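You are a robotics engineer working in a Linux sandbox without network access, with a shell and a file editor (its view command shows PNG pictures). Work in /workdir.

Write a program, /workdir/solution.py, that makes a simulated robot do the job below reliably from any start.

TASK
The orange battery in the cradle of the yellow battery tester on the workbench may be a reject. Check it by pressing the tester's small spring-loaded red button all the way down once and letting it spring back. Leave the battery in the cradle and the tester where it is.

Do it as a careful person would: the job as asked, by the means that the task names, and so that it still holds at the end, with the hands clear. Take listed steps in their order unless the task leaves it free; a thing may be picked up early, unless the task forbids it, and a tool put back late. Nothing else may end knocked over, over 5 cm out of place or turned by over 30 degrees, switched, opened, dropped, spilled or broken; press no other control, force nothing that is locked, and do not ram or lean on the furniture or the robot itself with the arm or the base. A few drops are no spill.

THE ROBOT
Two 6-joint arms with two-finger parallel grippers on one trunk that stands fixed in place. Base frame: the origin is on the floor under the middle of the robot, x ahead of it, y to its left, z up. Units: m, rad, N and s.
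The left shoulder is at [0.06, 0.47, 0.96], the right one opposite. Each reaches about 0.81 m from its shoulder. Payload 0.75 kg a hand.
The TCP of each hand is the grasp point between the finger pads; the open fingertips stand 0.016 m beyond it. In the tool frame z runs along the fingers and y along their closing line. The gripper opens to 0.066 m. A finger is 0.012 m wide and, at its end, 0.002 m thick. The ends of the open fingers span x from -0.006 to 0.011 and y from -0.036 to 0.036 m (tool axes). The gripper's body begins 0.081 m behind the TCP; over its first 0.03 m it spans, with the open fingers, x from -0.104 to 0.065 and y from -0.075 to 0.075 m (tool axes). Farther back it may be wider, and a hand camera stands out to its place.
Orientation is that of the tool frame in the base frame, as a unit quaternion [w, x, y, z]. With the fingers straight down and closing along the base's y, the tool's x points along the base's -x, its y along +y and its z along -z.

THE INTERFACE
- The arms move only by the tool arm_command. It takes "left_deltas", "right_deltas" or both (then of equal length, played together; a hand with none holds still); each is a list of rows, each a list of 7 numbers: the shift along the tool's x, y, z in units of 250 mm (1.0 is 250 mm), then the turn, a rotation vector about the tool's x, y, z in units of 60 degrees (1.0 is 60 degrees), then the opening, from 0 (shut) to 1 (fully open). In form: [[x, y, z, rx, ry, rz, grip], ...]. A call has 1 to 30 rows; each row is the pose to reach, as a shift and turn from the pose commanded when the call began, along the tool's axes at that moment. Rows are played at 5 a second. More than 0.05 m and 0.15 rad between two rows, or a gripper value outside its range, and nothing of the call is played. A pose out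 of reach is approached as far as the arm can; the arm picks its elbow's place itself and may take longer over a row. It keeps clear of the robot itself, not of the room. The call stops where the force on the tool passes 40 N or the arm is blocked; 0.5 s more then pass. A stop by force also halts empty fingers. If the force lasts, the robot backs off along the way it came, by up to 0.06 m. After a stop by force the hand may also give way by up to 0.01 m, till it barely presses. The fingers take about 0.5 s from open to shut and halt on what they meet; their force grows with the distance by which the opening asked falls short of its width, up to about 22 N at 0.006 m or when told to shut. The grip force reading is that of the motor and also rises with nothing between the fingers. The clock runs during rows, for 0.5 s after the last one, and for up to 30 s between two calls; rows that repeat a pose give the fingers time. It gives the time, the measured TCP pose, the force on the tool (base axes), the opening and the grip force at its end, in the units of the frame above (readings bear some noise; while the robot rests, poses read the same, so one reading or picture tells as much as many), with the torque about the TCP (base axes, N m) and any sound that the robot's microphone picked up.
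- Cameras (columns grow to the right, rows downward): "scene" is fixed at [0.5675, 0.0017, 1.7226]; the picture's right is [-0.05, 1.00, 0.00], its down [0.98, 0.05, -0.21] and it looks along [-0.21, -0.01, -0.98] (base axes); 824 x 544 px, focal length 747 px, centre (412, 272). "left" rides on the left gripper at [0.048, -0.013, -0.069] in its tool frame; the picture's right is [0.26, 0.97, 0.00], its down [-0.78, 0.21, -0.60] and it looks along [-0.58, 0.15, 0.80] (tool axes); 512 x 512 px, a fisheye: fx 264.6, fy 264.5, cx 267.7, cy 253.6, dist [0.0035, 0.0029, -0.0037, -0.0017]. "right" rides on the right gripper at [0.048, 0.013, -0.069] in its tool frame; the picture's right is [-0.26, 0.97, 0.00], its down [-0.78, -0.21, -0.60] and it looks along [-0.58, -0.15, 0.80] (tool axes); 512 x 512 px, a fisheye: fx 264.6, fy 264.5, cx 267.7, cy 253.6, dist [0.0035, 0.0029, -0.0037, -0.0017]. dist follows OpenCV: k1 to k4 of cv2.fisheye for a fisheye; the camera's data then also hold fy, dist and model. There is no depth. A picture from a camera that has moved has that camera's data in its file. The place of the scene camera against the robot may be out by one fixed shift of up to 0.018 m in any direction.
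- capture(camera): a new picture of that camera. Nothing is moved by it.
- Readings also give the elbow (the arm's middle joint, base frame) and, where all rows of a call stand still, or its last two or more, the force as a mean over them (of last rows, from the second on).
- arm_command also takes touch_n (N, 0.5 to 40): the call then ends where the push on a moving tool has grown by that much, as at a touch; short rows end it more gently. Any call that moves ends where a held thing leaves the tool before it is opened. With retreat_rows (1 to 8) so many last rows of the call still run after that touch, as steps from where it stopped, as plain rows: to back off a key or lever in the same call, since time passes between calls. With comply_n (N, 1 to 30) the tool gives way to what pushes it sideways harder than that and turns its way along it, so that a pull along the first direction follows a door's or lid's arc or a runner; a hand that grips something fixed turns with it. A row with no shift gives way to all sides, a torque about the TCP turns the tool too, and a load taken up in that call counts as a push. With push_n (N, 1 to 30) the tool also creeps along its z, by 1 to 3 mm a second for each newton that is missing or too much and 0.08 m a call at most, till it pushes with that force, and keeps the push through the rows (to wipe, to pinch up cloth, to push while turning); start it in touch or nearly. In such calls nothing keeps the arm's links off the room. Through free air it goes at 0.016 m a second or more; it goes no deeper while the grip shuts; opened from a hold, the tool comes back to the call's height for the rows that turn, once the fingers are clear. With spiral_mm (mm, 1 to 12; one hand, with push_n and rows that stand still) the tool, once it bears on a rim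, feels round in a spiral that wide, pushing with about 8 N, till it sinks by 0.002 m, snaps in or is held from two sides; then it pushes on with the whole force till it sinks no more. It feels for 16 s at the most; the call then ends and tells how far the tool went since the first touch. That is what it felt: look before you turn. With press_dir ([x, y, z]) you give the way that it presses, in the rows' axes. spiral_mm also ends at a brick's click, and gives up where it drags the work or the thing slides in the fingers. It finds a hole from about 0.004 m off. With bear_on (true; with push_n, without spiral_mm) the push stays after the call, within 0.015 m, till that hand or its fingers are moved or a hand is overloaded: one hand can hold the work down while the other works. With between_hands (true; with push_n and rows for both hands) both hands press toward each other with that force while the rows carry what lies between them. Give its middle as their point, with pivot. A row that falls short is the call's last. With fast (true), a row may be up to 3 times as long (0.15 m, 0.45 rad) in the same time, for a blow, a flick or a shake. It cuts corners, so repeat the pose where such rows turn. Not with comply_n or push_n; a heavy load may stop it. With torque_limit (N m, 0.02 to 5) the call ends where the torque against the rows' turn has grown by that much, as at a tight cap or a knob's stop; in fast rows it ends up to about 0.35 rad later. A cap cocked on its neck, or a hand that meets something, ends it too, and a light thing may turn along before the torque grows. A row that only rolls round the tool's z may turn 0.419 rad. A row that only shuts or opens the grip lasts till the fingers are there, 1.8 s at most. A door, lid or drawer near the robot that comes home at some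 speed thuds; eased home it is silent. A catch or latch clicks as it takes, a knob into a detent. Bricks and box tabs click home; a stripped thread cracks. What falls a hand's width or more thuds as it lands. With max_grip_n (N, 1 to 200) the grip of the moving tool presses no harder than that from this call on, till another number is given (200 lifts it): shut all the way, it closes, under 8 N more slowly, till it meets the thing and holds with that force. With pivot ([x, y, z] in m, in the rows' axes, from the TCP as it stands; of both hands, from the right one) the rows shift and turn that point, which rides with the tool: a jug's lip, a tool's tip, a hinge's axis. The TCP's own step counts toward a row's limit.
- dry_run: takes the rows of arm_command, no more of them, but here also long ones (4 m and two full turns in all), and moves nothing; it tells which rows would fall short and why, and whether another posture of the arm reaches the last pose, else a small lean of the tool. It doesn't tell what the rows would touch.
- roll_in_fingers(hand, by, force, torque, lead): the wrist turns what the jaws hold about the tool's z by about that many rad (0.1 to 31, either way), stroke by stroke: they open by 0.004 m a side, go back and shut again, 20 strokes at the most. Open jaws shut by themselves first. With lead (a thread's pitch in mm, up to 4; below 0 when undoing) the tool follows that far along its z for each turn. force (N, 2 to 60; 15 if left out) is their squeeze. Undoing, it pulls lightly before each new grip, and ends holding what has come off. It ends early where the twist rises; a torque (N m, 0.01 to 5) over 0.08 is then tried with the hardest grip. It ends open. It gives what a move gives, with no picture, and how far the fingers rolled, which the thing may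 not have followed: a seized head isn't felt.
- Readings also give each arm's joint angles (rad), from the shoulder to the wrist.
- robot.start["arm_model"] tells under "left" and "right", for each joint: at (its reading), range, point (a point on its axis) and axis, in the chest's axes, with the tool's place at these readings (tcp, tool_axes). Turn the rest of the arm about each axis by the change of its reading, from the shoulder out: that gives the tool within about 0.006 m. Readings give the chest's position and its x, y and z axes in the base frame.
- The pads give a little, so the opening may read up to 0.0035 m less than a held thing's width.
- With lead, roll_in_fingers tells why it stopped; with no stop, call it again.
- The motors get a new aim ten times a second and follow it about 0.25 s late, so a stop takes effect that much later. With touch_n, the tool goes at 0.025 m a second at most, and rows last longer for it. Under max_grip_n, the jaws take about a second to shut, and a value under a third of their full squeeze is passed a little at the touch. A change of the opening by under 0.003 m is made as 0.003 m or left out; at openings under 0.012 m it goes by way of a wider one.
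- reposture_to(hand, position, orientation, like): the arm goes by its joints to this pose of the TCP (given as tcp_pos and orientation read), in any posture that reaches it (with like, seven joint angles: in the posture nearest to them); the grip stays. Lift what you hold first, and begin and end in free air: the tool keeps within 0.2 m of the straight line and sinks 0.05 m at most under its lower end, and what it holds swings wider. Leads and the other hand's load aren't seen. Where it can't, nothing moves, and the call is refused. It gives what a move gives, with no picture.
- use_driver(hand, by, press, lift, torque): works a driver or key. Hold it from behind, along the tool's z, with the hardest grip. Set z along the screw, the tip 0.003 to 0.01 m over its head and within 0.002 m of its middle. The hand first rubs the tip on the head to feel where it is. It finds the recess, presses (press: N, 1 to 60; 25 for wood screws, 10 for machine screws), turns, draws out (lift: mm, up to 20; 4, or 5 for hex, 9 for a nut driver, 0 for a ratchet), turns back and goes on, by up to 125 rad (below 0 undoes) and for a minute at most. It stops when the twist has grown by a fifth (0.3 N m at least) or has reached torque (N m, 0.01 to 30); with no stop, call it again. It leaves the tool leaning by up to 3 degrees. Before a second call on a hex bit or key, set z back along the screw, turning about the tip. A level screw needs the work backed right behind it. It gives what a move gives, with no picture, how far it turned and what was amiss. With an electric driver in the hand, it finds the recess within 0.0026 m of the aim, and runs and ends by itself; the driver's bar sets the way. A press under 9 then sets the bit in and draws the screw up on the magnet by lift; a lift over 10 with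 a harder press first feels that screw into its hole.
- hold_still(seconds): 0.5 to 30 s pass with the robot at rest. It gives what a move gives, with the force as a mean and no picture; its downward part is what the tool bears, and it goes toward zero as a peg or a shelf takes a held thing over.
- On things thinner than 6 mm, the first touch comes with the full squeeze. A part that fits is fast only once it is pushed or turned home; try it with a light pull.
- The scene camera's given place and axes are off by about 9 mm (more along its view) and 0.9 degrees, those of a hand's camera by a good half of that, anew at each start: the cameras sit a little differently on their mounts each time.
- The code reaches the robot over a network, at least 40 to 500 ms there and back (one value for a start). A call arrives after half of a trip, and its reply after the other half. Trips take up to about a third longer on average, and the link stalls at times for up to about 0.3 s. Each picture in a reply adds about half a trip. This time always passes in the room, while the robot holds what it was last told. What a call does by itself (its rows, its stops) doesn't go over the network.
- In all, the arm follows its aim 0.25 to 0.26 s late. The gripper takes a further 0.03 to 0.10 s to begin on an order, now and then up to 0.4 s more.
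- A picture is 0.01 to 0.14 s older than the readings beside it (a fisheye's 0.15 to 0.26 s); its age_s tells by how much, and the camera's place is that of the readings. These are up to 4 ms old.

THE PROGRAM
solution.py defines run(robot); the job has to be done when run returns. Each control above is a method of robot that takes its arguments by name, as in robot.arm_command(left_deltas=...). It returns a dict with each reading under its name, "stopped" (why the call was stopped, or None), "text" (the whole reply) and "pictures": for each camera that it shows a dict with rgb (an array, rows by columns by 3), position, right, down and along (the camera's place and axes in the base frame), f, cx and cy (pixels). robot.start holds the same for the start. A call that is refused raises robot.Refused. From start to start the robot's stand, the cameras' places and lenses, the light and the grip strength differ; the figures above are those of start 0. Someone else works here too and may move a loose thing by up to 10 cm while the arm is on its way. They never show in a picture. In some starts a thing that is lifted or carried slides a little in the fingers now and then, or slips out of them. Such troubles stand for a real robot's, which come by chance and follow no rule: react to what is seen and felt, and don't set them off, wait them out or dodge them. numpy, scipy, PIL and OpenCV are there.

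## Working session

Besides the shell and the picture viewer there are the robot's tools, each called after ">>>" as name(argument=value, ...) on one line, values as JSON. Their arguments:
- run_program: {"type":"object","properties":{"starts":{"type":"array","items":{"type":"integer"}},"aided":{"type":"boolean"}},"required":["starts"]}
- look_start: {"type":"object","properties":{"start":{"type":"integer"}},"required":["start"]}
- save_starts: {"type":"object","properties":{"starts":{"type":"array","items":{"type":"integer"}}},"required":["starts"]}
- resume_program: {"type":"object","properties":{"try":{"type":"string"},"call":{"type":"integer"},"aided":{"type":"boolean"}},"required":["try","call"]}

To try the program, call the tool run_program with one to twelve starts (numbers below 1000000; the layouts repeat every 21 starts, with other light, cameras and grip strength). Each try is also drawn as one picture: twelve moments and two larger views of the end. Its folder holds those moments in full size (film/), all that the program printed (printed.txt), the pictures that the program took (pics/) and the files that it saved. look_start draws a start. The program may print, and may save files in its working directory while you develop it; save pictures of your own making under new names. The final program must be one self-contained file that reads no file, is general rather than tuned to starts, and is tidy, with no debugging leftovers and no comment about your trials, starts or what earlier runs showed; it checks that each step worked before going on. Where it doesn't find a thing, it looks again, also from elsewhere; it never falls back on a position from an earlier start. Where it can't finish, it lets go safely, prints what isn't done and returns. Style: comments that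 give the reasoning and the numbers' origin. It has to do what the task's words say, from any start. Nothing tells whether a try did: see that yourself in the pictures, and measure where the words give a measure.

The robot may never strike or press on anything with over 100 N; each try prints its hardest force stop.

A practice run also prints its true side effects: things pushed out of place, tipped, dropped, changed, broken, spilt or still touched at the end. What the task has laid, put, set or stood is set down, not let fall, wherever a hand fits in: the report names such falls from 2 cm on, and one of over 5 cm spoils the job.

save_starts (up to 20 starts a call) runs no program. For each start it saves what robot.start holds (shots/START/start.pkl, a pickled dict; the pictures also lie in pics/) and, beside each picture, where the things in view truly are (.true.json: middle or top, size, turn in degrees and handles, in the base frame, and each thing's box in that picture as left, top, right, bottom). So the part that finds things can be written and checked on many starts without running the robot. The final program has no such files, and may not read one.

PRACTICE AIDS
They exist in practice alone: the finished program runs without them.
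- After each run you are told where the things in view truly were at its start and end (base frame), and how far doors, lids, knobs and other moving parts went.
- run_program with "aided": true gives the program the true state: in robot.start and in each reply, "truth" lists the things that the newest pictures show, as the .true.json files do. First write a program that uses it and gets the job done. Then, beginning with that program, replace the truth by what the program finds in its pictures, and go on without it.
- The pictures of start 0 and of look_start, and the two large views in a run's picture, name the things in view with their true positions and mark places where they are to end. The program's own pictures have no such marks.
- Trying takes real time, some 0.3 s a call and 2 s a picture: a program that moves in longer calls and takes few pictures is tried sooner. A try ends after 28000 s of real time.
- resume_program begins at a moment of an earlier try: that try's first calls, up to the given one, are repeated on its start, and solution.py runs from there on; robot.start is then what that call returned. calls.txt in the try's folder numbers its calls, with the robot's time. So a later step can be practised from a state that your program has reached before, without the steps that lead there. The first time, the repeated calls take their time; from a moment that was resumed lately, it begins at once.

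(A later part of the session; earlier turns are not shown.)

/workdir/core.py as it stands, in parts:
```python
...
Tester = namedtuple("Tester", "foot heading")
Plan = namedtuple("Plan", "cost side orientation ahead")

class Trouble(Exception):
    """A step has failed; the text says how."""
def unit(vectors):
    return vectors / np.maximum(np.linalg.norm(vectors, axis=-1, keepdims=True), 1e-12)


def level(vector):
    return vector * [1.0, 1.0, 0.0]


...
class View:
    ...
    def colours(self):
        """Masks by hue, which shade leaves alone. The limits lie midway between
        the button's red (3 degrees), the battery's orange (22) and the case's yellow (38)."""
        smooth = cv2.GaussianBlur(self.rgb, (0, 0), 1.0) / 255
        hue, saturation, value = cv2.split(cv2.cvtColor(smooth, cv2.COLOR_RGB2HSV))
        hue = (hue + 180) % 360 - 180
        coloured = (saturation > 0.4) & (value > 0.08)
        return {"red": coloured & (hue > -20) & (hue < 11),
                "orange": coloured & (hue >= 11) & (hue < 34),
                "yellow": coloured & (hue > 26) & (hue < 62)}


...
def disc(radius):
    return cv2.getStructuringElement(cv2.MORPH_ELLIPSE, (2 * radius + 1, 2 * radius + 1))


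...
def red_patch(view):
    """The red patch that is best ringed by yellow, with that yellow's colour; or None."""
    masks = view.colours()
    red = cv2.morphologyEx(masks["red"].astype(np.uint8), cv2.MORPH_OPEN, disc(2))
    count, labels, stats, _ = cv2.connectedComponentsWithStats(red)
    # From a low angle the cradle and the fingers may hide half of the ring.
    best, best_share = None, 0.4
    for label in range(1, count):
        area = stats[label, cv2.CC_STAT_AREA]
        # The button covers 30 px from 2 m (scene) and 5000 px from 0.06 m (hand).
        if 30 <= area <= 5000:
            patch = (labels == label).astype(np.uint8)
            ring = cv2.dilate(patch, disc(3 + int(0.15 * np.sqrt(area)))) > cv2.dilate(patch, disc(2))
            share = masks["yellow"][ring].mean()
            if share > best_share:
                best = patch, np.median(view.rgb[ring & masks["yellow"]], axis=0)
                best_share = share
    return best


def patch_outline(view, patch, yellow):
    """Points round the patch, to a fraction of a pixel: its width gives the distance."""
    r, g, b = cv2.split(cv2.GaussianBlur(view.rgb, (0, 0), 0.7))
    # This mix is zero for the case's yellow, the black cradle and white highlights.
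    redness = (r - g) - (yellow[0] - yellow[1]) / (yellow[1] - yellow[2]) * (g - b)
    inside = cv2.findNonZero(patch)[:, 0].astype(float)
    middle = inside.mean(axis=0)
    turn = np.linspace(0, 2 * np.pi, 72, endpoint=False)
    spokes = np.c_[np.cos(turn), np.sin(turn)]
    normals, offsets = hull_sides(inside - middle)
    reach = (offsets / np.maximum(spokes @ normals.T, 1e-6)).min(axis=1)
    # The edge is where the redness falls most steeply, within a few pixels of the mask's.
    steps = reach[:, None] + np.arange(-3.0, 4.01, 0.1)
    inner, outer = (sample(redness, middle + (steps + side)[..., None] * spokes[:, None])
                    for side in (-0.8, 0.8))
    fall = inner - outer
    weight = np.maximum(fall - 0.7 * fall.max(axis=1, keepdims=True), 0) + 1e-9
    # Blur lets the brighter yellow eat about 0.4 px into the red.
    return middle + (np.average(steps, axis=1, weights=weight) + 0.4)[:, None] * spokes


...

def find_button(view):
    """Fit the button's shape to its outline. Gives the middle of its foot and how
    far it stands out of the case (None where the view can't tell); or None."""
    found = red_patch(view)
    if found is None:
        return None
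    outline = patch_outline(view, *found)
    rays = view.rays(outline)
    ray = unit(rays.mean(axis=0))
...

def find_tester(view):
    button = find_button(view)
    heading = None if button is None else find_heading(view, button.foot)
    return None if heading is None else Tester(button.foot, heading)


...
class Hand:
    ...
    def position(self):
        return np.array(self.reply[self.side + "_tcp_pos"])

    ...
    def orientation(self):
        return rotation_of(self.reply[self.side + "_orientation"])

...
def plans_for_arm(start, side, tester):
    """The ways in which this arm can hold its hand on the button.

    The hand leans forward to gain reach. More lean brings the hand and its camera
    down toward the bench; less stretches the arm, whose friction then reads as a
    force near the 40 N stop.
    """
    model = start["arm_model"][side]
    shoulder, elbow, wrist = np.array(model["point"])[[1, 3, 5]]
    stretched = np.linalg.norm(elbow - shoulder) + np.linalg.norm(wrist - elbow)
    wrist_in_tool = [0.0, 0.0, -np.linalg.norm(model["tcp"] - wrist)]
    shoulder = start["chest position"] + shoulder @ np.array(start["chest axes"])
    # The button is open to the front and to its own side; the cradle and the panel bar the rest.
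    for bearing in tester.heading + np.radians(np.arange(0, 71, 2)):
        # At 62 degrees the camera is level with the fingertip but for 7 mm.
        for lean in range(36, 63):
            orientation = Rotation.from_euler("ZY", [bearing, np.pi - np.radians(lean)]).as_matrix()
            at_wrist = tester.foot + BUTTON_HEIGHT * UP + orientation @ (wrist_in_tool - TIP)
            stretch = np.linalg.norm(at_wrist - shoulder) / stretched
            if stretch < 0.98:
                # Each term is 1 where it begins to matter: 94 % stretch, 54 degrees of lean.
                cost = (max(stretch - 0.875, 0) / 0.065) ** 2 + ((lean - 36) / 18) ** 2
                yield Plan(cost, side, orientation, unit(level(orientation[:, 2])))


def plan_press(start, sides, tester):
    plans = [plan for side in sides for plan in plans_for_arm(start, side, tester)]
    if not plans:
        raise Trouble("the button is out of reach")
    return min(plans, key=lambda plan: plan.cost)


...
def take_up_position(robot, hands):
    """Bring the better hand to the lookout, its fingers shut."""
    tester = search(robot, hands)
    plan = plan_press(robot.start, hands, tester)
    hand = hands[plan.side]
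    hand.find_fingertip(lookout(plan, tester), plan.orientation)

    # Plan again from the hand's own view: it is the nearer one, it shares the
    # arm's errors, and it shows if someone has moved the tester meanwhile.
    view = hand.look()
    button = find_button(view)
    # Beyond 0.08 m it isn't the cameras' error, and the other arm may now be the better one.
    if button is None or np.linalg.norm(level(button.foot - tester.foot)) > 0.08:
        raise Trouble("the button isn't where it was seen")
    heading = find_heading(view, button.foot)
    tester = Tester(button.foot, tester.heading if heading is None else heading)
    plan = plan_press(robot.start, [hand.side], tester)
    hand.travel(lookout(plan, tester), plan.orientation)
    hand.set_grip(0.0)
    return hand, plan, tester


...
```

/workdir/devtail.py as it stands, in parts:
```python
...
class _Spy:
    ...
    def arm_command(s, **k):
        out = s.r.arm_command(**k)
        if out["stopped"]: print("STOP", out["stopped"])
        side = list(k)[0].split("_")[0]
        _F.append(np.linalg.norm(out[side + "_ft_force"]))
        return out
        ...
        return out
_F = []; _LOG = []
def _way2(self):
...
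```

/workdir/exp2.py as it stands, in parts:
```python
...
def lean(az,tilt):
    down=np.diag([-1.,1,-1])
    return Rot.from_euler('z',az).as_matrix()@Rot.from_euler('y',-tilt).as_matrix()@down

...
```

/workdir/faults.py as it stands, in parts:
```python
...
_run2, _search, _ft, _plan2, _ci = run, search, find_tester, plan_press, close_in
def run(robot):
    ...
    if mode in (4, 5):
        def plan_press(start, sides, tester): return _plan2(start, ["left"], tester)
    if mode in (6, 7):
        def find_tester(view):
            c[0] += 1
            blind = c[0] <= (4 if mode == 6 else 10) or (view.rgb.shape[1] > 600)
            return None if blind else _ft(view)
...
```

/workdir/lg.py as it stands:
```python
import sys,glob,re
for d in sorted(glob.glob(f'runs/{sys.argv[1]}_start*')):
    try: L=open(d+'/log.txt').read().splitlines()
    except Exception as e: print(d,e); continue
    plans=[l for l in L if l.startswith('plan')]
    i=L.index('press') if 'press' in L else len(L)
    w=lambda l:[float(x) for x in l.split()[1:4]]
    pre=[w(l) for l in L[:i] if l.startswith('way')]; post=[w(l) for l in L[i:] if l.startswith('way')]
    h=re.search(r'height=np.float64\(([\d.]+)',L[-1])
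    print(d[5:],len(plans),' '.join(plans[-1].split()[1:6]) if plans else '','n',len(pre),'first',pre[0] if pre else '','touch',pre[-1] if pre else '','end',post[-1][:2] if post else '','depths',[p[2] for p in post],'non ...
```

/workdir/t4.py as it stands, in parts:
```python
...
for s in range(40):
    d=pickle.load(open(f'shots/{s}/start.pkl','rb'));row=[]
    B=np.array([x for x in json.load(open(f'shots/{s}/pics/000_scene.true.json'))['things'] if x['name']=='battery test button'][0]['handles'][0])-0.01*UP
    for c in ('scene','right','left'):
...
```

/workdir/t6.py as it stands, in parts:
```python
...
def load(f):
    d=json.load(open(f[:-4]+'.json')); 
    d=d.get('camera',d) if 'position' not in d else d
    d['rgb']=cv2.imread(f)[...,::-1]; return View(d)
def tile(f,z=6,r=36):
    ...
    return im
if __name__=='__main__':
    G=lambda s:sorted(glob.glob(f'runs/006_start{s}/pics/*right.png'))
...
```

```bash
cd /workdir && python3 - <<'EOF'
s=open('core.py').read()
s=s.replace('''            if stretch < 0.98:
                # Each term is 1 where it begins to matter: 94 % stretch, 54 degrees of lean.
                cost = (max(stretch - 0.875, 0) / 0.065) ** 2 + ((lean - 36) / 18) ** 2
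                yield Plan(cost, side, orientation, unit(level(orientation[:, 2])))
''','''            # Each term is 1 where it begins to matter: 94 % stretch, 54 degrees of lean.
            cost = (max(stretch - 0.875, 0) / 0.065) ** 2 + ((lean - 36) / 18) ** 2
            yield Plan(cost, stretch, side, orientation, unit(level(orientation[:, 2])))
''')
s=s.replace('"cost side orientation ahead"','"cost stretch side orientation ahead"')
s=s.replace('''    if not plans:
        raise Trouble("the button is out of reach")
''','')
s=s.replace('''    plan = plan_press(robot.start, [hand.side], tester)
''','''    plan = plan_press(robot.start, [hand.side], tester)
    if plan.stretch > 1.0:
        raise Trouble(f"the button is out of the {hand.side} arm's reach")
''')
open('core.py','w').write(s)
s=open('devtail.py').read()
s=s.replace("_F = [];","_F = [0];").replace('''        side = list(k)[0]''','''        head = out["text"].split("time_s")[0].strip()
        if head not in _SEEN: _SEEN.add(head); print("TEXT", head[:400])
        side = list(k)[0]''').replace("_F = [0];","_SEEN = set(); _F = [0];")
open('devtail.py','w').write(s)
s=open('faults.py').read()
s=s.replace('_plan2(start, ["left"], tester)','_plan2(start, ["left"], tester._replace(heading=-0.6))').replace("c[0] <= (4 if mode == 6 else 10)","c[0] <= (4 if mode == 6 else 14)")
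open('faults.py','w').write(s)
EOF
cat core.py devtail.py faults.py > solution.py && python3 -c "import solution"
```

```text
(no output)
```

>>> run_program(starts=[25,37], aided=true)

```text
start 25: the program ran to its end; ended at 53 s after 50 calls; force stops 0; side effects: none; picture: runs/008_start25/film.png
truly, at the start (base frame, m): battery test button middle [0.589, -0.027, 0.933], slid to -0.0 (shut 0.0, open 0.005); vice handle middle [0.32, 0.28, 0.975], turned to 0.0 degrees (shut 0.0, open 360.0); vice jaw middle [0.423, 0.28, 0.974], slid to 0.0 (shut 0.0, open 0.043); rechargeable battery middle [0.455, -0.1, 0.907], turned -180.0 degrees; rechargeable battery middle [0.455, -0.16, 0.907], turned -180.0 degrees; rechargeable battery middle [0.455, -0.22, 0.907], turned -180.0 degrees; rechargeable battery middle [0.587, 0.025, 0.936], turned 90.0 degrees; battery tester middle [0.605, 0.01, 0.95], turned -90.0 degrees; charger switch middle [0.604, -0.247, 0.943], turned to -0.0 degrees (shut 0.0, open 50.0); battery charger middle [0.63, -0.2, 0.932], turned -90.0 degrees
truly, at the end (base frame, m): battery test button middle [0.589, -0.027, 0.933], slid to -0.0 (shut 0.0, open 0.005); vice handle middle [0.32, 0.28, 0.975], turned to 0.0 degrees (shut 0.0, open 360.0); vice jaw middle [0.423, 0.28, 0.974], slid to 0.0 (shut 0.0, open 0.043); rechargeable battery middle [0.455, -0.1, 0.907], turned -180.0 degrees; rechargeable battery middle [0.455, -0.16, 0.907], turned -180.0 degrees; rechargeable battery middle [0.455, -0.22, 0.907], turned -180.0 degrees; rechargeable battery middle [0.587, 0.025, 0.936], turned 90.0 degrees; battery tester middle [0.605, 0.01, 0.95], turned -90.0 degrees; charger switch middle [0.604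, -0.247, 0.943], turned to -0.0 degrees (shut 0.0, open 50.0); battery charger middle [0.63, -0.2, 0.932], turned -90.0 degrees
truly, parts that move: battery test button slides from 0 (shut) to 5 (open) mm: -0 at the start, -0 to 5 on the way, -0 at the end; vice handle turns from 0 (shut) to 360 (open) degrees: 0 at the start, 0 to 0 on the way, 0 at the end; vice jaw slides from 0 (shut) to 43 (open) mm: 0 at the start, 0 to 0 on the way, 0 at the end; charger switch turns from 0 (shut) to 50 (open) degrees: -0 at the start, -0 to -0 on the way, -0 at the end; driver drawer slides from 0 (shut) to 330 (open) mm: 0 at the start, 0 to 0 on the way, 0 at the end; radio tuning knob turns from 0 (shut) to 270 (open) degrees: 0 at the start, 0 to 0 on the way, 0 at the end; radio volume knob turns from 0 (shut) to 270 (open) degrees: 0 at the start, 0 to 0 on the way, 0 at the end; wrench drawer slides from 0 (shut) to 330 (open) mm: 0 at the start, 0 to 0 on the way, 0 at the end
MODE 25 5
TEXT 
Done: the button went down to its stop once and sprang back.

start 37: the program ran to its end; ended at 91 s after 102 calls; force stops 0; side effects: none; picture: runs/008_start37/film.png
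truly, at the start (base frame, m): battery test button middle [0.639, -0.027, 0.933], slid to -0.0 (shut 0.0, open 0.005); vice handle middle [0.37, 0.28, 0.975], turned to 0.0 degrees (shut 0.0, open 360.0); vice jaw middle [0.473, 0.28, 0.974], slid to 0.0 (shut 0.0, open 0.043); rechargeable battery middle [0.505, -0.1, 0.907], turned -180.0 degrees; rechargeable battery middle [0.505, -0.16, 0.907], turned -180.0 degrees; rechargeable battery middle [0.505, -0.22, 0.907], turned -180.0 degrees; rechargeable battery middle [0.637, 0.025, 0.936], turned 90.0 degrees; charger switch middle [0.654, -0.247, 0.943], turned to -0.0 degrees (shut 0.0, open 50.0); battery tester middle [0.655, 0.01, 0.95], turned -90.0 degrees
truly, at the end (base frame, m): battery test button middle [0.639, -0.027, 0.933], slid to -0.0 (shut 0.0, open 0.005); vice handle middle [0.37, 0.28, 0.975], turned to 0.0 degrees (shut 0.0, open 360.0); vice jaw middle [0.473, 0.28, 0.974], slid to 0.0 (shut 0.0, open 0.043); rechargeable battery middle [0.505, -0.1, 0.907], turned -180.0 degrees; rechargeable battery middle [0.505, -0.16, 0.907], turned -180.0 degrees; rechargeable battery middle [0.505, -0.22, 0.907], turned -180.0 degrees; rechargeable battery middle [0.637, 0.025, 0.936], turned 90.0 degrees; charger switch middle [0.654, -0.247, 0.943], turned to -0.0 degrees (shut 0.0, open 50.0); battery tester middle [0.655, 0.01, 0.95], turned -90.0 degrees
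truly, parts that move: battery test button slides from 0 (shut) to 5 (open) mm: -0 at the start, -0 to 5 on the way, -0 at the end; vice handle turns from 0 (shut) to 360 (open) degrees: 0 at the start, 0 to 0 on the way, 0 at the end; vice jaw slides from 0 (shut) to 43 (open) mm: 0 at the start, 0 to 0 on the way, 0 at the end; charger switch turns from 0 (shut) to 50 (open) degrees: -0 at the start, -0 to -0 on the way, -0 at the end; driver drawer slides from 0 (shut) to 330 (open) mm: 0 at the start, 0 to 0 on the way, 0 at the end; radio tuning knob turns from 0 (shut) to 270 (open) degrees: 0 at the start, 0 to 0 on the way, 0 at the end; wrench drawer slides from 0 (shut) to 330 (open) mm: 0 at the start, 0 to 0 on the way, 0 at the end; radio volume knob turns from 0 (shut) to 270 (open) degrees: 0 at the start, 0 to 0 on the way, 0 at the end
MODE 37 7
TEXT 
Not done: the fingertip went 4 mm down, but found no stop.
```

```bash
cd /workdir && python3 lg.py 008; cat runs/008_start25/log.txt | head -40
```

```text
008_start25 2 left lean 55 bearing -34 n 11 first [67.1, -2.4, -109.3] touch [1.6, 1.1, 3.0] end [-0.7, 1.0] depths [3.7, 4.8, 5.5, 5.0, 5.0, 5.5, 5.4] none 0 h 9.1 32
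008_start37 2 right lean 58 bearing 36 n 9 first [59.3, 4.9, -111.5] touch [1.1, -0.2, -2.1] end [38.2, -16.3] depths [1.0, 1.3, 2.4, -5.2, -3.2, -39.4, -0.6, -1.2, -0.9, -0.3, 0.4, 0.7, 0.9, 1.0, 1.3, 1.6, 2.8, 2.2, 2.5, 3.1, 3.4, 4.0, 3.6, 4.0, 4.0] none 0 h None 37
plan left lean 55 bearing -34 cost 1.74 foot [ 0.593 -0.013  0.923] heading -34
plan left lean 55 bearing -34 cost 1.84 foot [ 0.592 -0.019  0.919] heading -34
way  67.1  -2.4 -109.3 now -0.0 pos [ 531.3   26.4 1055.5] F [-1.1, 4.1, 1.8]
way  26.6   2.1  -40.4 now -0.0 pos [564.1  -1.3 989.9] F [-16.7, 17.6, -0.9]
way   4.3  -0.9  -26.5 now -0.0 pos [584.6 -13.1 976.3] F [-21.6, 21.2, -3.4]
way   0.6  -0.7  -25.6 now -0.0 pos [586.6 -14.5 976. ] F [-22.0, 22.3, -2.5]
way  -0.7  -0.7  -21.7 now -0.0 pos [587.9 -15.7 972. ] F [1.0, -0.4, 5.9]
way   1.1  -0.7  -13.1 now -0.0 pos [587.3 -14.6 963.4] F [2.9, -3.0, 6.3]
way   0.8  -0.4   -7.7 now -0.0 pos [587.6 -14.9 958. ] F [3.7, -4.2, 7.0]
way   1.3  -0.2   -4.8 now -0.0 pos [587.4 -14.8 955. ] F [5.0, -5.2, 6.6]
way  13.1   0.4   -4.7 now -0.0 pos [587.2 -15.2 951.1] F [2.1, -1.8, 6.2]
way  -6.5   1.1   -9.6 now -0.0 pos [592.6 -21.  960.1] F [-22.0, 22.5, -2.0]
way   1.6   1.1    3.0 now 3.2 pos [590.  -18.3 946.1] F [19.1, -20.2, 2.1]
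press
way  -1.1   0.9    3.7 now 3.1 pos [590.1 -18.3 946.2] F [12.3, -13.9, 2.8]
way  -0.9   0.8    4.8 now 4.1 pos [590.2 -18.1 945.2] F [16.8, -19.7, 3.9]
way  -1.9   0.9    5.5 now 4.5 pos [590.4 -18.3 944.8] F [15.2, -16.8, 5.3]
way   0.4   1.0    5.0 now 4.8 pos [590.5 -18.2 944.3] F [14.6, -15.5, 4.6]
way   0.6   1.0    5.0 now 5.0 pos [590.7 -18.3 944.1] F [13.5, -13.5, 5.6]
way  -1.2   1.0    5.5 now 5.0 pos [590.9 -18.4 944.1] F [10.7, -12.4, 5.9]
way  -0.7   1.0    5.4 now 5.0 pos [591.4 -18.5 943.9] F [14.1, -15.5, 7.4]
pressed (np.float64(0.0054696301081743615), np.True_)
last Button(foot=array([ 0.59241623, -0.01920808,  0.91847923]), height=np.float64(0.009072508183256903)) maxF 32
```

```bash
cd /workdir && sed -n 1,45p runs/008_start37/log.txt; python3 - <<'EOF'
from t6 import *
G=sorted(glob.glob('runs/008_start37/pics/*right.png')); L=sorted(glob.glob('runs/008_start25/pics/*left.png'))
fs=[G[i] for i in (-26,-24,-23,-22,-21,-20,-19,-16,-10,-1)]+L[-11:-9]
T=[tile(f,z=4,r=50) for f in fs]
cv2.imwrite('m0.png',np.vstack([np.hstack(T[i:i+4]) for i in range(0,12,4)]))
EOF
```

```text
plan right lean 55 bearing 36 cost 1.71 foot [ 0.642 -0.048  0.935] heading -0
plan right lean 58 bearing 36 cost 2.41 foot [ 0.651 -0.031  0.925] heading -2
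way  59.3   4.9 -111.5 now -0.0 pos [ 590.8  -77.2 1063.6] F [-5.8, -5.8, 0.3]
way  19.4  -3.3  -47.2 now -0.0 pos [ 618.7  -50.7 1001.2] F [-18.9, -15.3, -1.5]
way   4.7  -3.9  -25.8 now -0.0 pos [630.7 -41.8 980.1] F [-22.0, -14.8, -1.8]
way   1.1  -1.2  -25.9 now -0.0 pos [635.  -41.5 979.9] F [-23.2, -15.9, -2.6]
way  -0.3  -1.5  -22.2 now -0.0 pos [636.1 -41.2 976.3] F [5.4, 4.0, 5.6]
way  -0.3  -0.1  -13.2 now -0.0 pos [637.1 -42.5 967.4] F [3.3, 1.9, 5.9]
way  -0.3  -0.2   -8.5 now -0.0 pos [637.3 -42.8 962.6] F [4.0, 4.8, 5.9]
way   0.4  -0.3   -4.3 now -0.0 pos [636.5 -43.6 958.6] F [5.2, 4.2, 6.0]
way   1.1  -0.2   -2.1 now -0.0 pos [636.6 -44.  956.2] F [4.4, 3.8, 5.9]
press
way   1.0  -0.3    1.0 now -0.0 pos [636.6 -44.  953. ] F [5.5, 3.1, 5.8]
way   0.9  -0.4    1.3 now 0.7 pos [637.1 -43.9 952.1] F [4.8, 3.2, 7.1]
way   0.5  -0.6    2.4 now 1.8 pos [637.3 -43.7 951.1] F [4.9, 2.5, 7.6]
way  44.8 -12.6   -5.2 now 3.0 pos [637.5 -43.3 949.7] F [3.3, 1.8, 6.6]
way  44.7 -13.0   -3.2 now 4.1 pos [638.2 -43.1 948.6] F [4.8, 3.8, 8.2]
way 307.6 -27.5  -39.4 now 5.0 pos [638.  -43.3 947.6] F [4.2, 2.9, 8.1]
way  39.7 -11.7   -0.6 now 5.0 pos [638.4 -43.  947.5] F [7.3, 5.6, 10.9]
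way  45.1 -14.0   -1.2 now 5.0 pos [638.5 -42.7 947.4] F [9.4, 8.0, 9.8]
way  44.2 -13.8   -0.9 now 5.0 pos [638.6 -42.5 947.4] F [7.2, 4.8, 12.4]
way  41.6 -13.5   -0.3 now 5.0 pos [638.9 -42.5 947.2] F [9.7, 5.7, 13.0]
way  39.0 -13.4    0.4 now 5.0 pos [639.  -42.2 947.1] F [7.9, 7.1, 14.5]
way  37.5 -13.5    0.7 now 5.0 pos [639.3 -41.9 947.1] F [8.9, 5.8, 13.8]
way  38.6 -14.0    0.9 now 5.0 pos [639.5 -41.7 947. ] F [9.4, 7.2, 15.0]
way  38.9 -14.2    1.0 now 5.0 pos [639.8 -41.5 946.9] F [6.5, 5.0, 16.1]
way  37.4 -14.5    1.3 now 5.0 pos [640.3 -41.3 946.7] F [8.9, 8.0, 18.1]
way  37.5 -14.3    1.6 now 5.0 pos [640.5 -41.3 946.6] F [9.6, 5.3, 18.4]
way  27.9 -11.9    2.8 now 5.0 pos [640.8 -41.  946.6] F [6.3, 4.1, 18.9]
way  36.2 -14.7    2.2 now 5.0 pos [640.9 -40.8 946.5] F [13.0, 9.6, 19.9]
way  35.0 -14.4    2.5 now 5.0 pos [641.1 -40.6 946.5] F [8.6, 5.7, 21.0]
way  34.1 -14.3    3.1 now 5.0 pos [641.4 -40.4 946.4] F [11.3, 8.3, 22.5]
way  32.8 -14.0    3.4 now 5.0 pos [641.4 -40.2 946.1] F [10.8, 7.0, 22.8]
way  26.8 -12.7    4.0 now 5.0 pos [641.5 -40.1 946. ] F [12.0, 9.3, 22.9]
way  34.3 -15.0    3.6 now 5.0 pos [641.7 -40.  946. ] F [8.1, 5.3, 24.6]
way  30.3 -14.1    4.0 now 5.0 pos [641.9 -39.9 945.9] F [3.2, 2.1, 24.6]
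way  38.2 -16.3    4.0 now 5.0 pos [642.2 -40.  946. ] F [10.2, 7.6, 26.3]
pressed (np.float64(0.003999087094186726), np.False_)
last Button(foot=array([ 0.70115146, -0.02232659,  0.92435896]), height=None) maxF 37
```

View /workdir/m0.png

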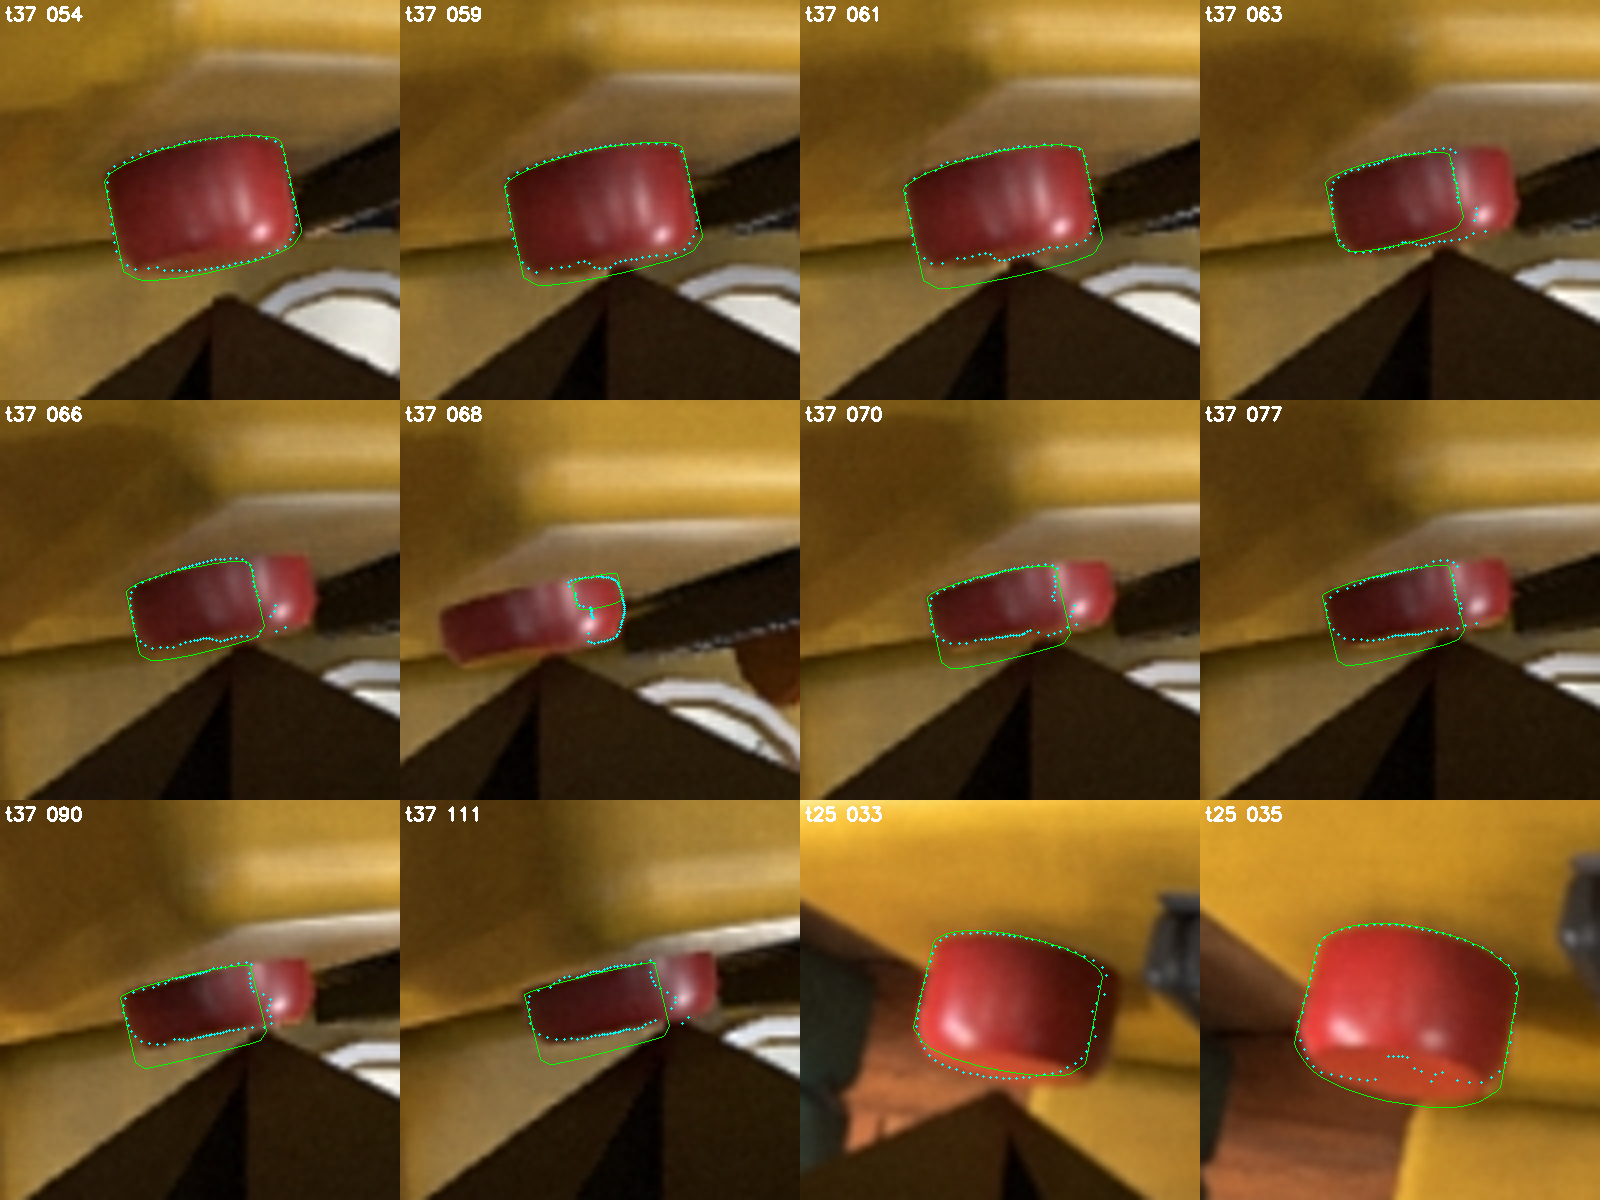

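```bash
cd /workdir && cat > t8.py <<'EOF'
import glob,numpy as np,sys,pickle,json
from multiprocessing import Pool
from t6 import load
src=open('core.py').read()
def variant(sat,close):
    s=src.replace('''{"red": coloured & (hue > -20)''',f'''{{"red": (saturation > {sat}) & (value > 0.08) & (hue > -20)''')
    if close: s=s.replace("    count, labels, stats, _ = cv2",f"    red = cv2.morphologyEx(red, cv2.MORPH_CLOSE, disc({close}))\n    count, labels, stats, _ = cv2")
    g={}; exec(s,g); return g
def job(a):
    d,sat,close=a; g=variant(sat,close)
    fs=sorted(glob.glob(d+'/pics/*right.png'))
    if d.endswith('008_start25'): fs=sorted(glob.glob(d+'/pics/*left.png'))
    P=[];none=0
    for f in fs:
        v=load(f)
        if v.position[2]>1.04: continue
        b=g['find_button'](v)
        if b is None: none+=1
        else: P.append(b.foot)
    if len(P)<3: return d,none,0,0
    P=np.array(P)*1e3; e=np.array([np.linalg.norm(P[i]-np.median(P[max(0,i-2):i+3],0)) for i in range(len(P))])
    return d,none,round(e.max(),1),round(np.linalg.norm(P-np.median(P,0),axis=1).max(),1)
def job2(a):
    s,sat,close=a; g=variant(sat,close)
    d=pickle.load(open(f'shots/{s}/start.pkl','rb'))
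    B=np.array([x for x in json.load(open(f'shots/{s}/pics/000_scene.true.json'))['things'] if x['name']=='battery test button'][0]['handles'][0])-[0,0,0.01]
    T=[g['find_tester'](g['View'](d['pictures'][c])) for c in('scene','right','left')]
    return [np.nan if t is None else np.linalg.norm(t.foot-B)*1e3 for t in T]
if __name__=='__main__':
  D=sorted(glob.glob('runs/00[5-8]_start*'))
  with Pool(8) as p:
    for sat,close in ((0.4,0),(0.25,0),(0.4,5),(0.25,4)):
        R=p.map(job,[(d,sat,close) for d in D])
        E=np.array(p.map(job2,[(s,sat,close) for s in range(40)]))
        print(sat,close,'none',sum(r[1] for r in R),'mean',np.mean([r[2] for r in R]).round(2),[(r[0][5:],*map(float,r[1:])) for r in R if r[1] or r[2]>2.5],'shots',np.isfinite(E).sum(0),np.nanmax(E,0).round())
EOF
nproc; time python3 t8.py
```

```text
2
0.4 0 none 1 mean 11.63 [('006_start105', 0.0, 2.6, 5.1), ('007_start28', 0.0, 4.0, 5.6), ('008_start25', 1.0, 12.1, 11.3), ('008_start37', 0.0, 265.9, 271.8)] shots [40  8 14] [61. 40. 47.]
0.25 0 none 1 mean 11.63 [('006_start105', 0.0, 2.6, 5.1), ('007_start28', 0.0, 4.0, 5.6), ('008_start25', 1.0, 12.1, 11.3), ('008_start37', 0.0, 265.9, 271.8)] shots [40  8 14] [61. 40. 47.]
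0.4 5 none 1 mean 1.87 [('006_start105', 0.0, 2.6, 5.1), ('007_start28', 0.0, 4.0, 5.6), ('008_start25', 1.0, 12.3, 11.7)] shots [40  8 14] [61. 40. 47.]
0.25 4 none 1 mean 1.87 [('006_start105', 0.0, 2.6, 5.1), ('007_start28', 0.0, 4.0, 5.6), ('008_start25', 1.0, 12.3, 11.8)] shots [40  8 14] [61. 40. 47.]
real	0m57.231s
user	1m40.123s
sys	0m11.021s
```

```bash
cd /workdir && python3 - <<'EOF'
from t6 import *
np.set_printoptions(linewidth=250,precision=2,suppress=True)
for f in ('runs/008_start37/pics/068_right.png','runs/008_start25/pics/033_left.png'):
    v=load(f); p,_=red_patch(v); ys,xs=np.nonzero(p); cy,cx=int(ys.mean()),int(xs.mean())
    h,s,val=cv2.split(cv2.cvtColor(cv2.GaussianBlur(v.rgb,(0,0),1.0)/255,cv2.COLOR_RGB2HSV)); h=(h+180)%360-180
    sl=slice(cx-30,cx+10,2) if '37' in f else slice(cx,cx+36,2)
    print(h[cy,sl].round()); print(s[cy,sl]); print(val[cy,sl])
EOF
```

```text
[17. 13.  9.  6.  4.  2.  1.  0. -1. -1. -1. -2. -2. -2. -1.  0.  2.  4. 12. 28.]
[0.79 0.78 0.76 0.68 0.54 0.48 0.48 0.44 0.4  0.44 0.43 0.34 0.34 0.43 0.5  0.58 0.67 0.7  0.7  0.75]
[0.29 0.28 0.28 0.3  0.34 0.37 0.39 0.44 0.5  0.52 0.55 0.65 0.7  0.65 0.64 0.63 0.62 0.58 0.44 0.27]
[ 4.  4.  4.  5.  6.  7.  8.  9.  9. 10. 10. 11. 13. 17. 24. 31. 34. 35.]
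[0.67 0.68 0.67 0.7  0.75 0.79 0.83 0.86 0.88 0.88 0.9  0.9  0.91 0.94 0.94 0.88 0.87 0.89]
[0.64 0.6  0.57 0.52 0.46 0.41 0.37 0.33 0.31 0.29 0.27 0.25 0.24 0.24 0.27 0.35 0.39 0.4 ]
```

```bash
cd /workdir && python3 - <<'EOF'
s=open('core.py').read()
s=s.replace('''        coloured = (saturation > 0.4) & (value > 0.08)
        return {"red": coloured & (hue > -20) & (hue < 11),
                "orange": coloured & (hue >= 11) & (hue < 34),
                "yellow": coloured & (hue > 26) & (hue < 62)}''','''        saturation[value < 0.08] = 0
        # The glossy button may be paler than the rest.
        return {"red": (saturation > 0.25) & (hue > -20) & (hue < 11),
                "orange": (saturation > 0.4) & (hue >= 11) & (hue < 34),
                "yellow": (saturation > 0.4) & (hue > 26) & (hue < 62)}''')
s=s.replace('''    red = cv2.morphologyEx(masks["red"].astype(np.uint8), cv2.MORPH_OPEN, disc(2))
''','''    # Drop specks, then bridge the highlights that may run right across the button.
    red = cv2.morphologyEx(masks["red"].astype(np.uint8), cv2.MORPH_OPEN, disc(2))
    red = cv2.morphologyEx(red, cv2.MORPH_CLOSE, disc(5))
''')
open('core.py','w').write(s)
EOF
cat > t9.py <<'EOF'
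import glob,numpy as np,sys,pickle,json,copy
from multiprocessing import Pool
from t6 import load
src=open('core.py').read()
def variant(k):
    g={}; exec(src.replace("np.arange(-3.0, 4.01, 0.1)",f"np.arange(-3.0, 4.01 + {k} * np.sqrt(len(inside)), 0.1)"),g); return g
CASTS=[(1,1,1),(1,1.12,0.9),(1,1.0,0.7),(0.92,1.1,1.2),(1.1,0.92,0.95),(1.5,1.5,1.5),(0.5,0.5,0.5)]
def job(a):
    d,k=a; g=variant(k)
    fs=sorted(glob.glob(d+'/pics/*right.png'))
    if d.endswith('008_start25'): fs=sorted(glob.glob(d+'/pics/*left.png'))
    V=[v for v in map(load,fs) if v.position[2]<1.04]
    if not V: return None
    V=V[1:8:2]; out=[]
    for c in CASTS:
        row=[]
        for v in V:
            w=copy.copy(v); w.rgb=(v.rgb*np.float32(c)).clip(0,255); b=g['find_button'](w)
            row.append(np.full(3,np.nan) if b is None else b.foot*1e3)
        out.append(row)
    out=np.array(out); return d,np.linalg.norm(out-np.nanmedian(out[0],0),axis=2)
if __name__=='__main__':
  np.set_printoptions(precision=1,suppress=True,linewidth=200)
  D=sorted(glob.glob('runs/00[5-8]_start*'))
  with Pool(2) as p:
    for k in (0,0.12,0.2):
        R=[r for r in p.map(job,[(d,k) for d in D]) if r]
        E=np.concatenate([r[1] for r in R],1)
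        print(k,E.shape,'none',np.isnan(E).sum(1),'mean',np.nanmean(E,1),'>4',(E>4).sum(1),'max',np.nanmax(E,1),[r[0][5:] for r in R if np.nanmax(r[1])>4])
EOF
time python3 t9.py
```

```text
0 (7, 96) none [1 3 3 0 4 1 1] mean [ 0.8  5.   0.9 28.8  0.8  1.   0.8] >4 [0 2 0 5 0 1 0] max [  3.6 368.9   3.6 767.    3.6   4.7   3.7] ['006_start102', '006_start109', '006_start110', '007_start26', '008_start25']
0.12 (7, 96) none [1 3 3 1 4 1 1] mean [ 0.8  4.8  0.7 20.1  0.8  1.   0.8] >4 [0 1 0 4 0 1 0] max [  3.6 377.6   3.7 672.1   3.6   4.7   3.7] ['006_start102', '006_start109', '006_start110', '007_start26', '008_start25']
0.2 (7, 96) none [1 3 3 1 4 1 1] mean [ 0.8  4.7  0.7 18.5  0.8  1.   0.8] >4 [0 1 0 3 0 1 0] max [  3.6 363.3   3.7 605.2   3.6   4.7   3.7] ['006_start102', '006_start109', '006_start110', '007_start26']
real	0m38.227s
user	1m9.288s
sys	0m1.501s
```

```bash
cd /workdir && python3 - <<'EOF'
s=open('core.py').read()
s=s.replace("np.arange(-3.0, 4.01, 0.1)","np.arange(-3.0, 4.0 + 0.2 * np.sqrt(len(inside)), 0.1)")
s=s.replace('''    # The edge is where the redness falls most steeply, within a few pixels of the mask's.
''','''    # The edge is where the redness falls most steeply. It may lie well outside the
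    # mask, since the button's shaded side takes on the colour of the case.
''')
s=s.replace('''    """The red patch that is best ringed by yellow, with that yellow's colour; or None."""''','''    """The red patch with the most yellow round it, and that yellow's colour; or None."""''')
s=s.replace('''    # From a low angle the cradle and the fingers may hide half of the ring.
    best, best_share = None, 0.4
''','''    best, most = None, 0
''')
s=s.replace('''            share = masks["yellow"][ring].mean()
            if share > best_share:
                best = patch, np.median(view.rgb[ring & masks["yellow"]], axis=0)
                best_share = share
''','''            yellow = view.rgb[ring & masks["yellow"]]
            # From a low angle the cradle and the fingers may hide over half of the ring.
            if len(yellow) > max(most, 0.35 * ring.sum()):
                best, most = (patch, np.median(yellow, axis=0)), len(yellow)
''')
open('core.py','w').write(s)
s=open('t9.py').read()
s=s.replace("(0,0.12,0.2)","(0,)").replace("V=V[1:8:2]","V=V[1:16:2]").replace("[r[0][5:] for r in R if np.nanmax(r[1])>4]","[(r[0][5:],np.argwhere(~(r[1]<5)).tolist()) for r in R if not (r[1]<5).all()]")
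open('t9.py','w').write(s)
EOF
time python3 t9.py; python3 - <<'EOF'
import pickle,glob
from t6 import *
H=[]
for d in sorted(glob.glob('runs/00[4-8]_start*')):
    fs=sorted(glob.glob(d+'/pics/*right.png')); V=[v for v in map(load,fs) if v.position[2]<1.04]
    if not V: continue
    v=V[min(3,len(V)-1)]; p,y=red_patch(v)
    h=(cv2.cvtColor(cv2.GaussianBlur(v.rgb,(0,0),1.0)/255,cv2.COLOR_RGB2HSV)[...,0]+180)%360-180
    H.append((np.median(h[p>0]),np.percentile(h[cv2.erode(p,disc(3))>0],95),cv2.cvtColor(y[None,None]/255,cv2.COLOR_RGB2HSV)[0,0,0]))
H=np.array(H);print(len(H),H.min(0),H.mean(0),H.max(0))
EOF
```

```text
0 (7, 191) none [ 0 25 54  1 21  0  0] mean [ 5.  72.9  5.1 40.3  3.8 25.2  5. ] >4 [ 4 35 10 20  4 17  4] max [387.2 483.2  82.  498.8 363.8 472.  387.2] [('005_start1', [[0, 5], [0, 6], [1, 5], [1, 6], [1, 7], [2, 5], [2, 6], [2, 7], [3, 6], [6, 5], [6, 6]]), ('005_start2', [[1, 4], [1, 5], [1, 6], [1, 7], [2, 3], [2, 4], [2, 5], [2, 6], [2, 7], [3, 4], [3, 5], [3, 6], [3, 7], [4, 5], [4, 6], [4, 7], [5, 5], [5, 6], [5, 7]]), ('006_start100', [[1, 7], [2, 6], [2, 7], [4, 0], [4, 7]]), ('006_start101', [[1, 6], [1, 7], [2, 6], [2, 7], [3, 7], [5, 7]]), ('006_start102', [[1, 5], [1, 6], [1, 7], [2, 4], [2, 5], [2, 6], [2, 7], [4, 7], [5, 0]]), ('006_start103', [[1, 7], [2, 6], [2, 7]]), ('006_start104', [[1, 2], [1, 4], [1, 5], [1, 6], [1, 7], [2, 4], [2, 5], [2, 6], [2, 7], [3, 6], [4, 4], [4, 5], [4, 6], [4, 7]]), ('006_start105', [[2, 6]]), ('006_start106', [[1, 5], [1, 6], [1, 7], [2, 5], [2, 6], [2, 7]]), ('006_start107', [[1, 6], [1, 7], [2, 5], [2, 6], [2, 7], [5, 7]]), ('006_start108', [[2, 6], [2, 7]]), ('006_start109', [[1, 3], [1, 4], [1, 5], [1, 6], [1, 7], [2, 6], [2, 7], [3, 7], [5, 6], [5, 7]]), ('006_start110', [[1, 5], [1, 6], [2, 4], [2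, 5], [2, 6], [2, 7], [4, 5], [4, 6], [4, 7]]), ('007_start20', [[1, 2], [1, 4], [1, 5], [1, 6], [1, 7], [2, 5], [2, 6], [2, 7], [3, 2], [3, 3], [3, 5], [3, 7], [4, 5], [4, 6], [4, 7]]), ('007_start21', [[1, 6], [1, 7], [2, 6], [2, 7]]), ('007_start22', [[1, 6], [1, 7], [2, 5], [2, 6], [2, 7], [3, 5], [3, 6], [3, 7]]), ('007_start23', [[1, 5], [1, 6], [1, 7], [2, 5], [2, 6], [2, 7], [3, 5], [3, 6], [3, 7], [5, 5], [5, 6], [5, 7]]), ('007_start26', [[1, 2], [1, 3], [1, 4], [1, 5], [1, 6], [1, 7], [2, 3], [2, 4], [2, 5], [2, 6], [2, 7], [5, 1], [5, 2], [5, 7]]), ('007_start27', [[1, 5], [1, 6], [2, 5], [2, 6]]), ('008_start25', [[1, 3], [1, 6], [2, 3], [2, 6], [2, 7], [3, 6], [4, 0], [4, 1], [4, 2], [4, 3], [4, 5], [4, 6], [4, 7]]), ('008_start37', [[1, 0], [1, 4], [1, 5], [1, 6], [1, 7], [2, 4], [2, 5], [2, 6], [2, 7]])]
33 [ 2.6865158  4.061703  33.77777  ] [ 4.693958   6.5183973 36.263298 ] [ 6.479004  9.544502 39.152534]
real	0m22.819s
user	0m42.717s
sys	0m0.615s
```

```bash
cd /workdir && python3 - <<'EOF'
from t6 import *
import copy
CASTS=[(1,1,1),(1,1.12,0.9),(1,1.0,0.7),(0.92,1.1,1.2),(1.1,0.92,0.95),(1.5,1.5,1.5),(0.5,0.5,0.5)]
def get(d,c,i):
    V=[v for v in map(load,sorted(glob.glob(f'runs/{d}/pics/*right.png'))) if v.position[2]<1.04][1:16:2]
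    w=V[i]; w.rgb=(w.rgb*np.float32(CASTS[c])).clip(0,255); return w
T=[]
for a in [('005_start1',0,5),('005_start1',1,6),('005_start2',2,5),('006_start104',4,5),('006_start104',1,2),('007_start20',3,2),('006_start102',5,0),('006_start100',4,0)]:
    v=get(*a); im=v.rgb.astype(np.uint8)[...,::-1].copy(); m=v.colours(); p=red_patch(v)
    im=cv2.resize(im[100:260,150:350],None,fx=2.2,fy=2.2,interpolation=cv2.INTER_CUBIC)
    cs,_=cv2.findContours(cv2.resize(m['red'][100:260,150:350].astype(np.uint8),None,fx=2.2,fy=2.2,interpolation=0),cv2.RETR_LIST,1); cv2.drawContours(im,cs,-1,(255,0,0),1)
    if p:
        for q in patch_outline(v,*p): cv2.circle(im,tuple(((q-[150,100]+.5)*2.2).astype(int)),1,(255,255,0),-1)
        print(a,np.argwhere(p[0]).mean(0),p[0].sum(),find_button(v))
    T.append(im)
cv2.imwrite('m0.png',np.vstack([np.hstack(T[:4]),np.hstack(T[4:])]))
EOF
```

```text
('005_start1', 0, 5) [317.89415042 500.82590529] 718 Button(foot=array([0.59396938, 0.33730823, 0.99571657]), height=None)
('007_start20', 3, 2) [291.97704082 496.25      ] 784 Button(foot=array([0.65497137, 0.38274567, 1.02421827]), height=None)
('006_start102', 5, 0) [ 99.19569892 241.63225806] 465 Button(foot=array([ 0.63058905, -0.03006024,  0.92760195]), height=None)
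('006_start100', 4, 0) [237.68972204 254.40271493] 1547 Button(foot=array([ 0.57500392, -0.08556686,  1.0078865 ]), height=None)
```

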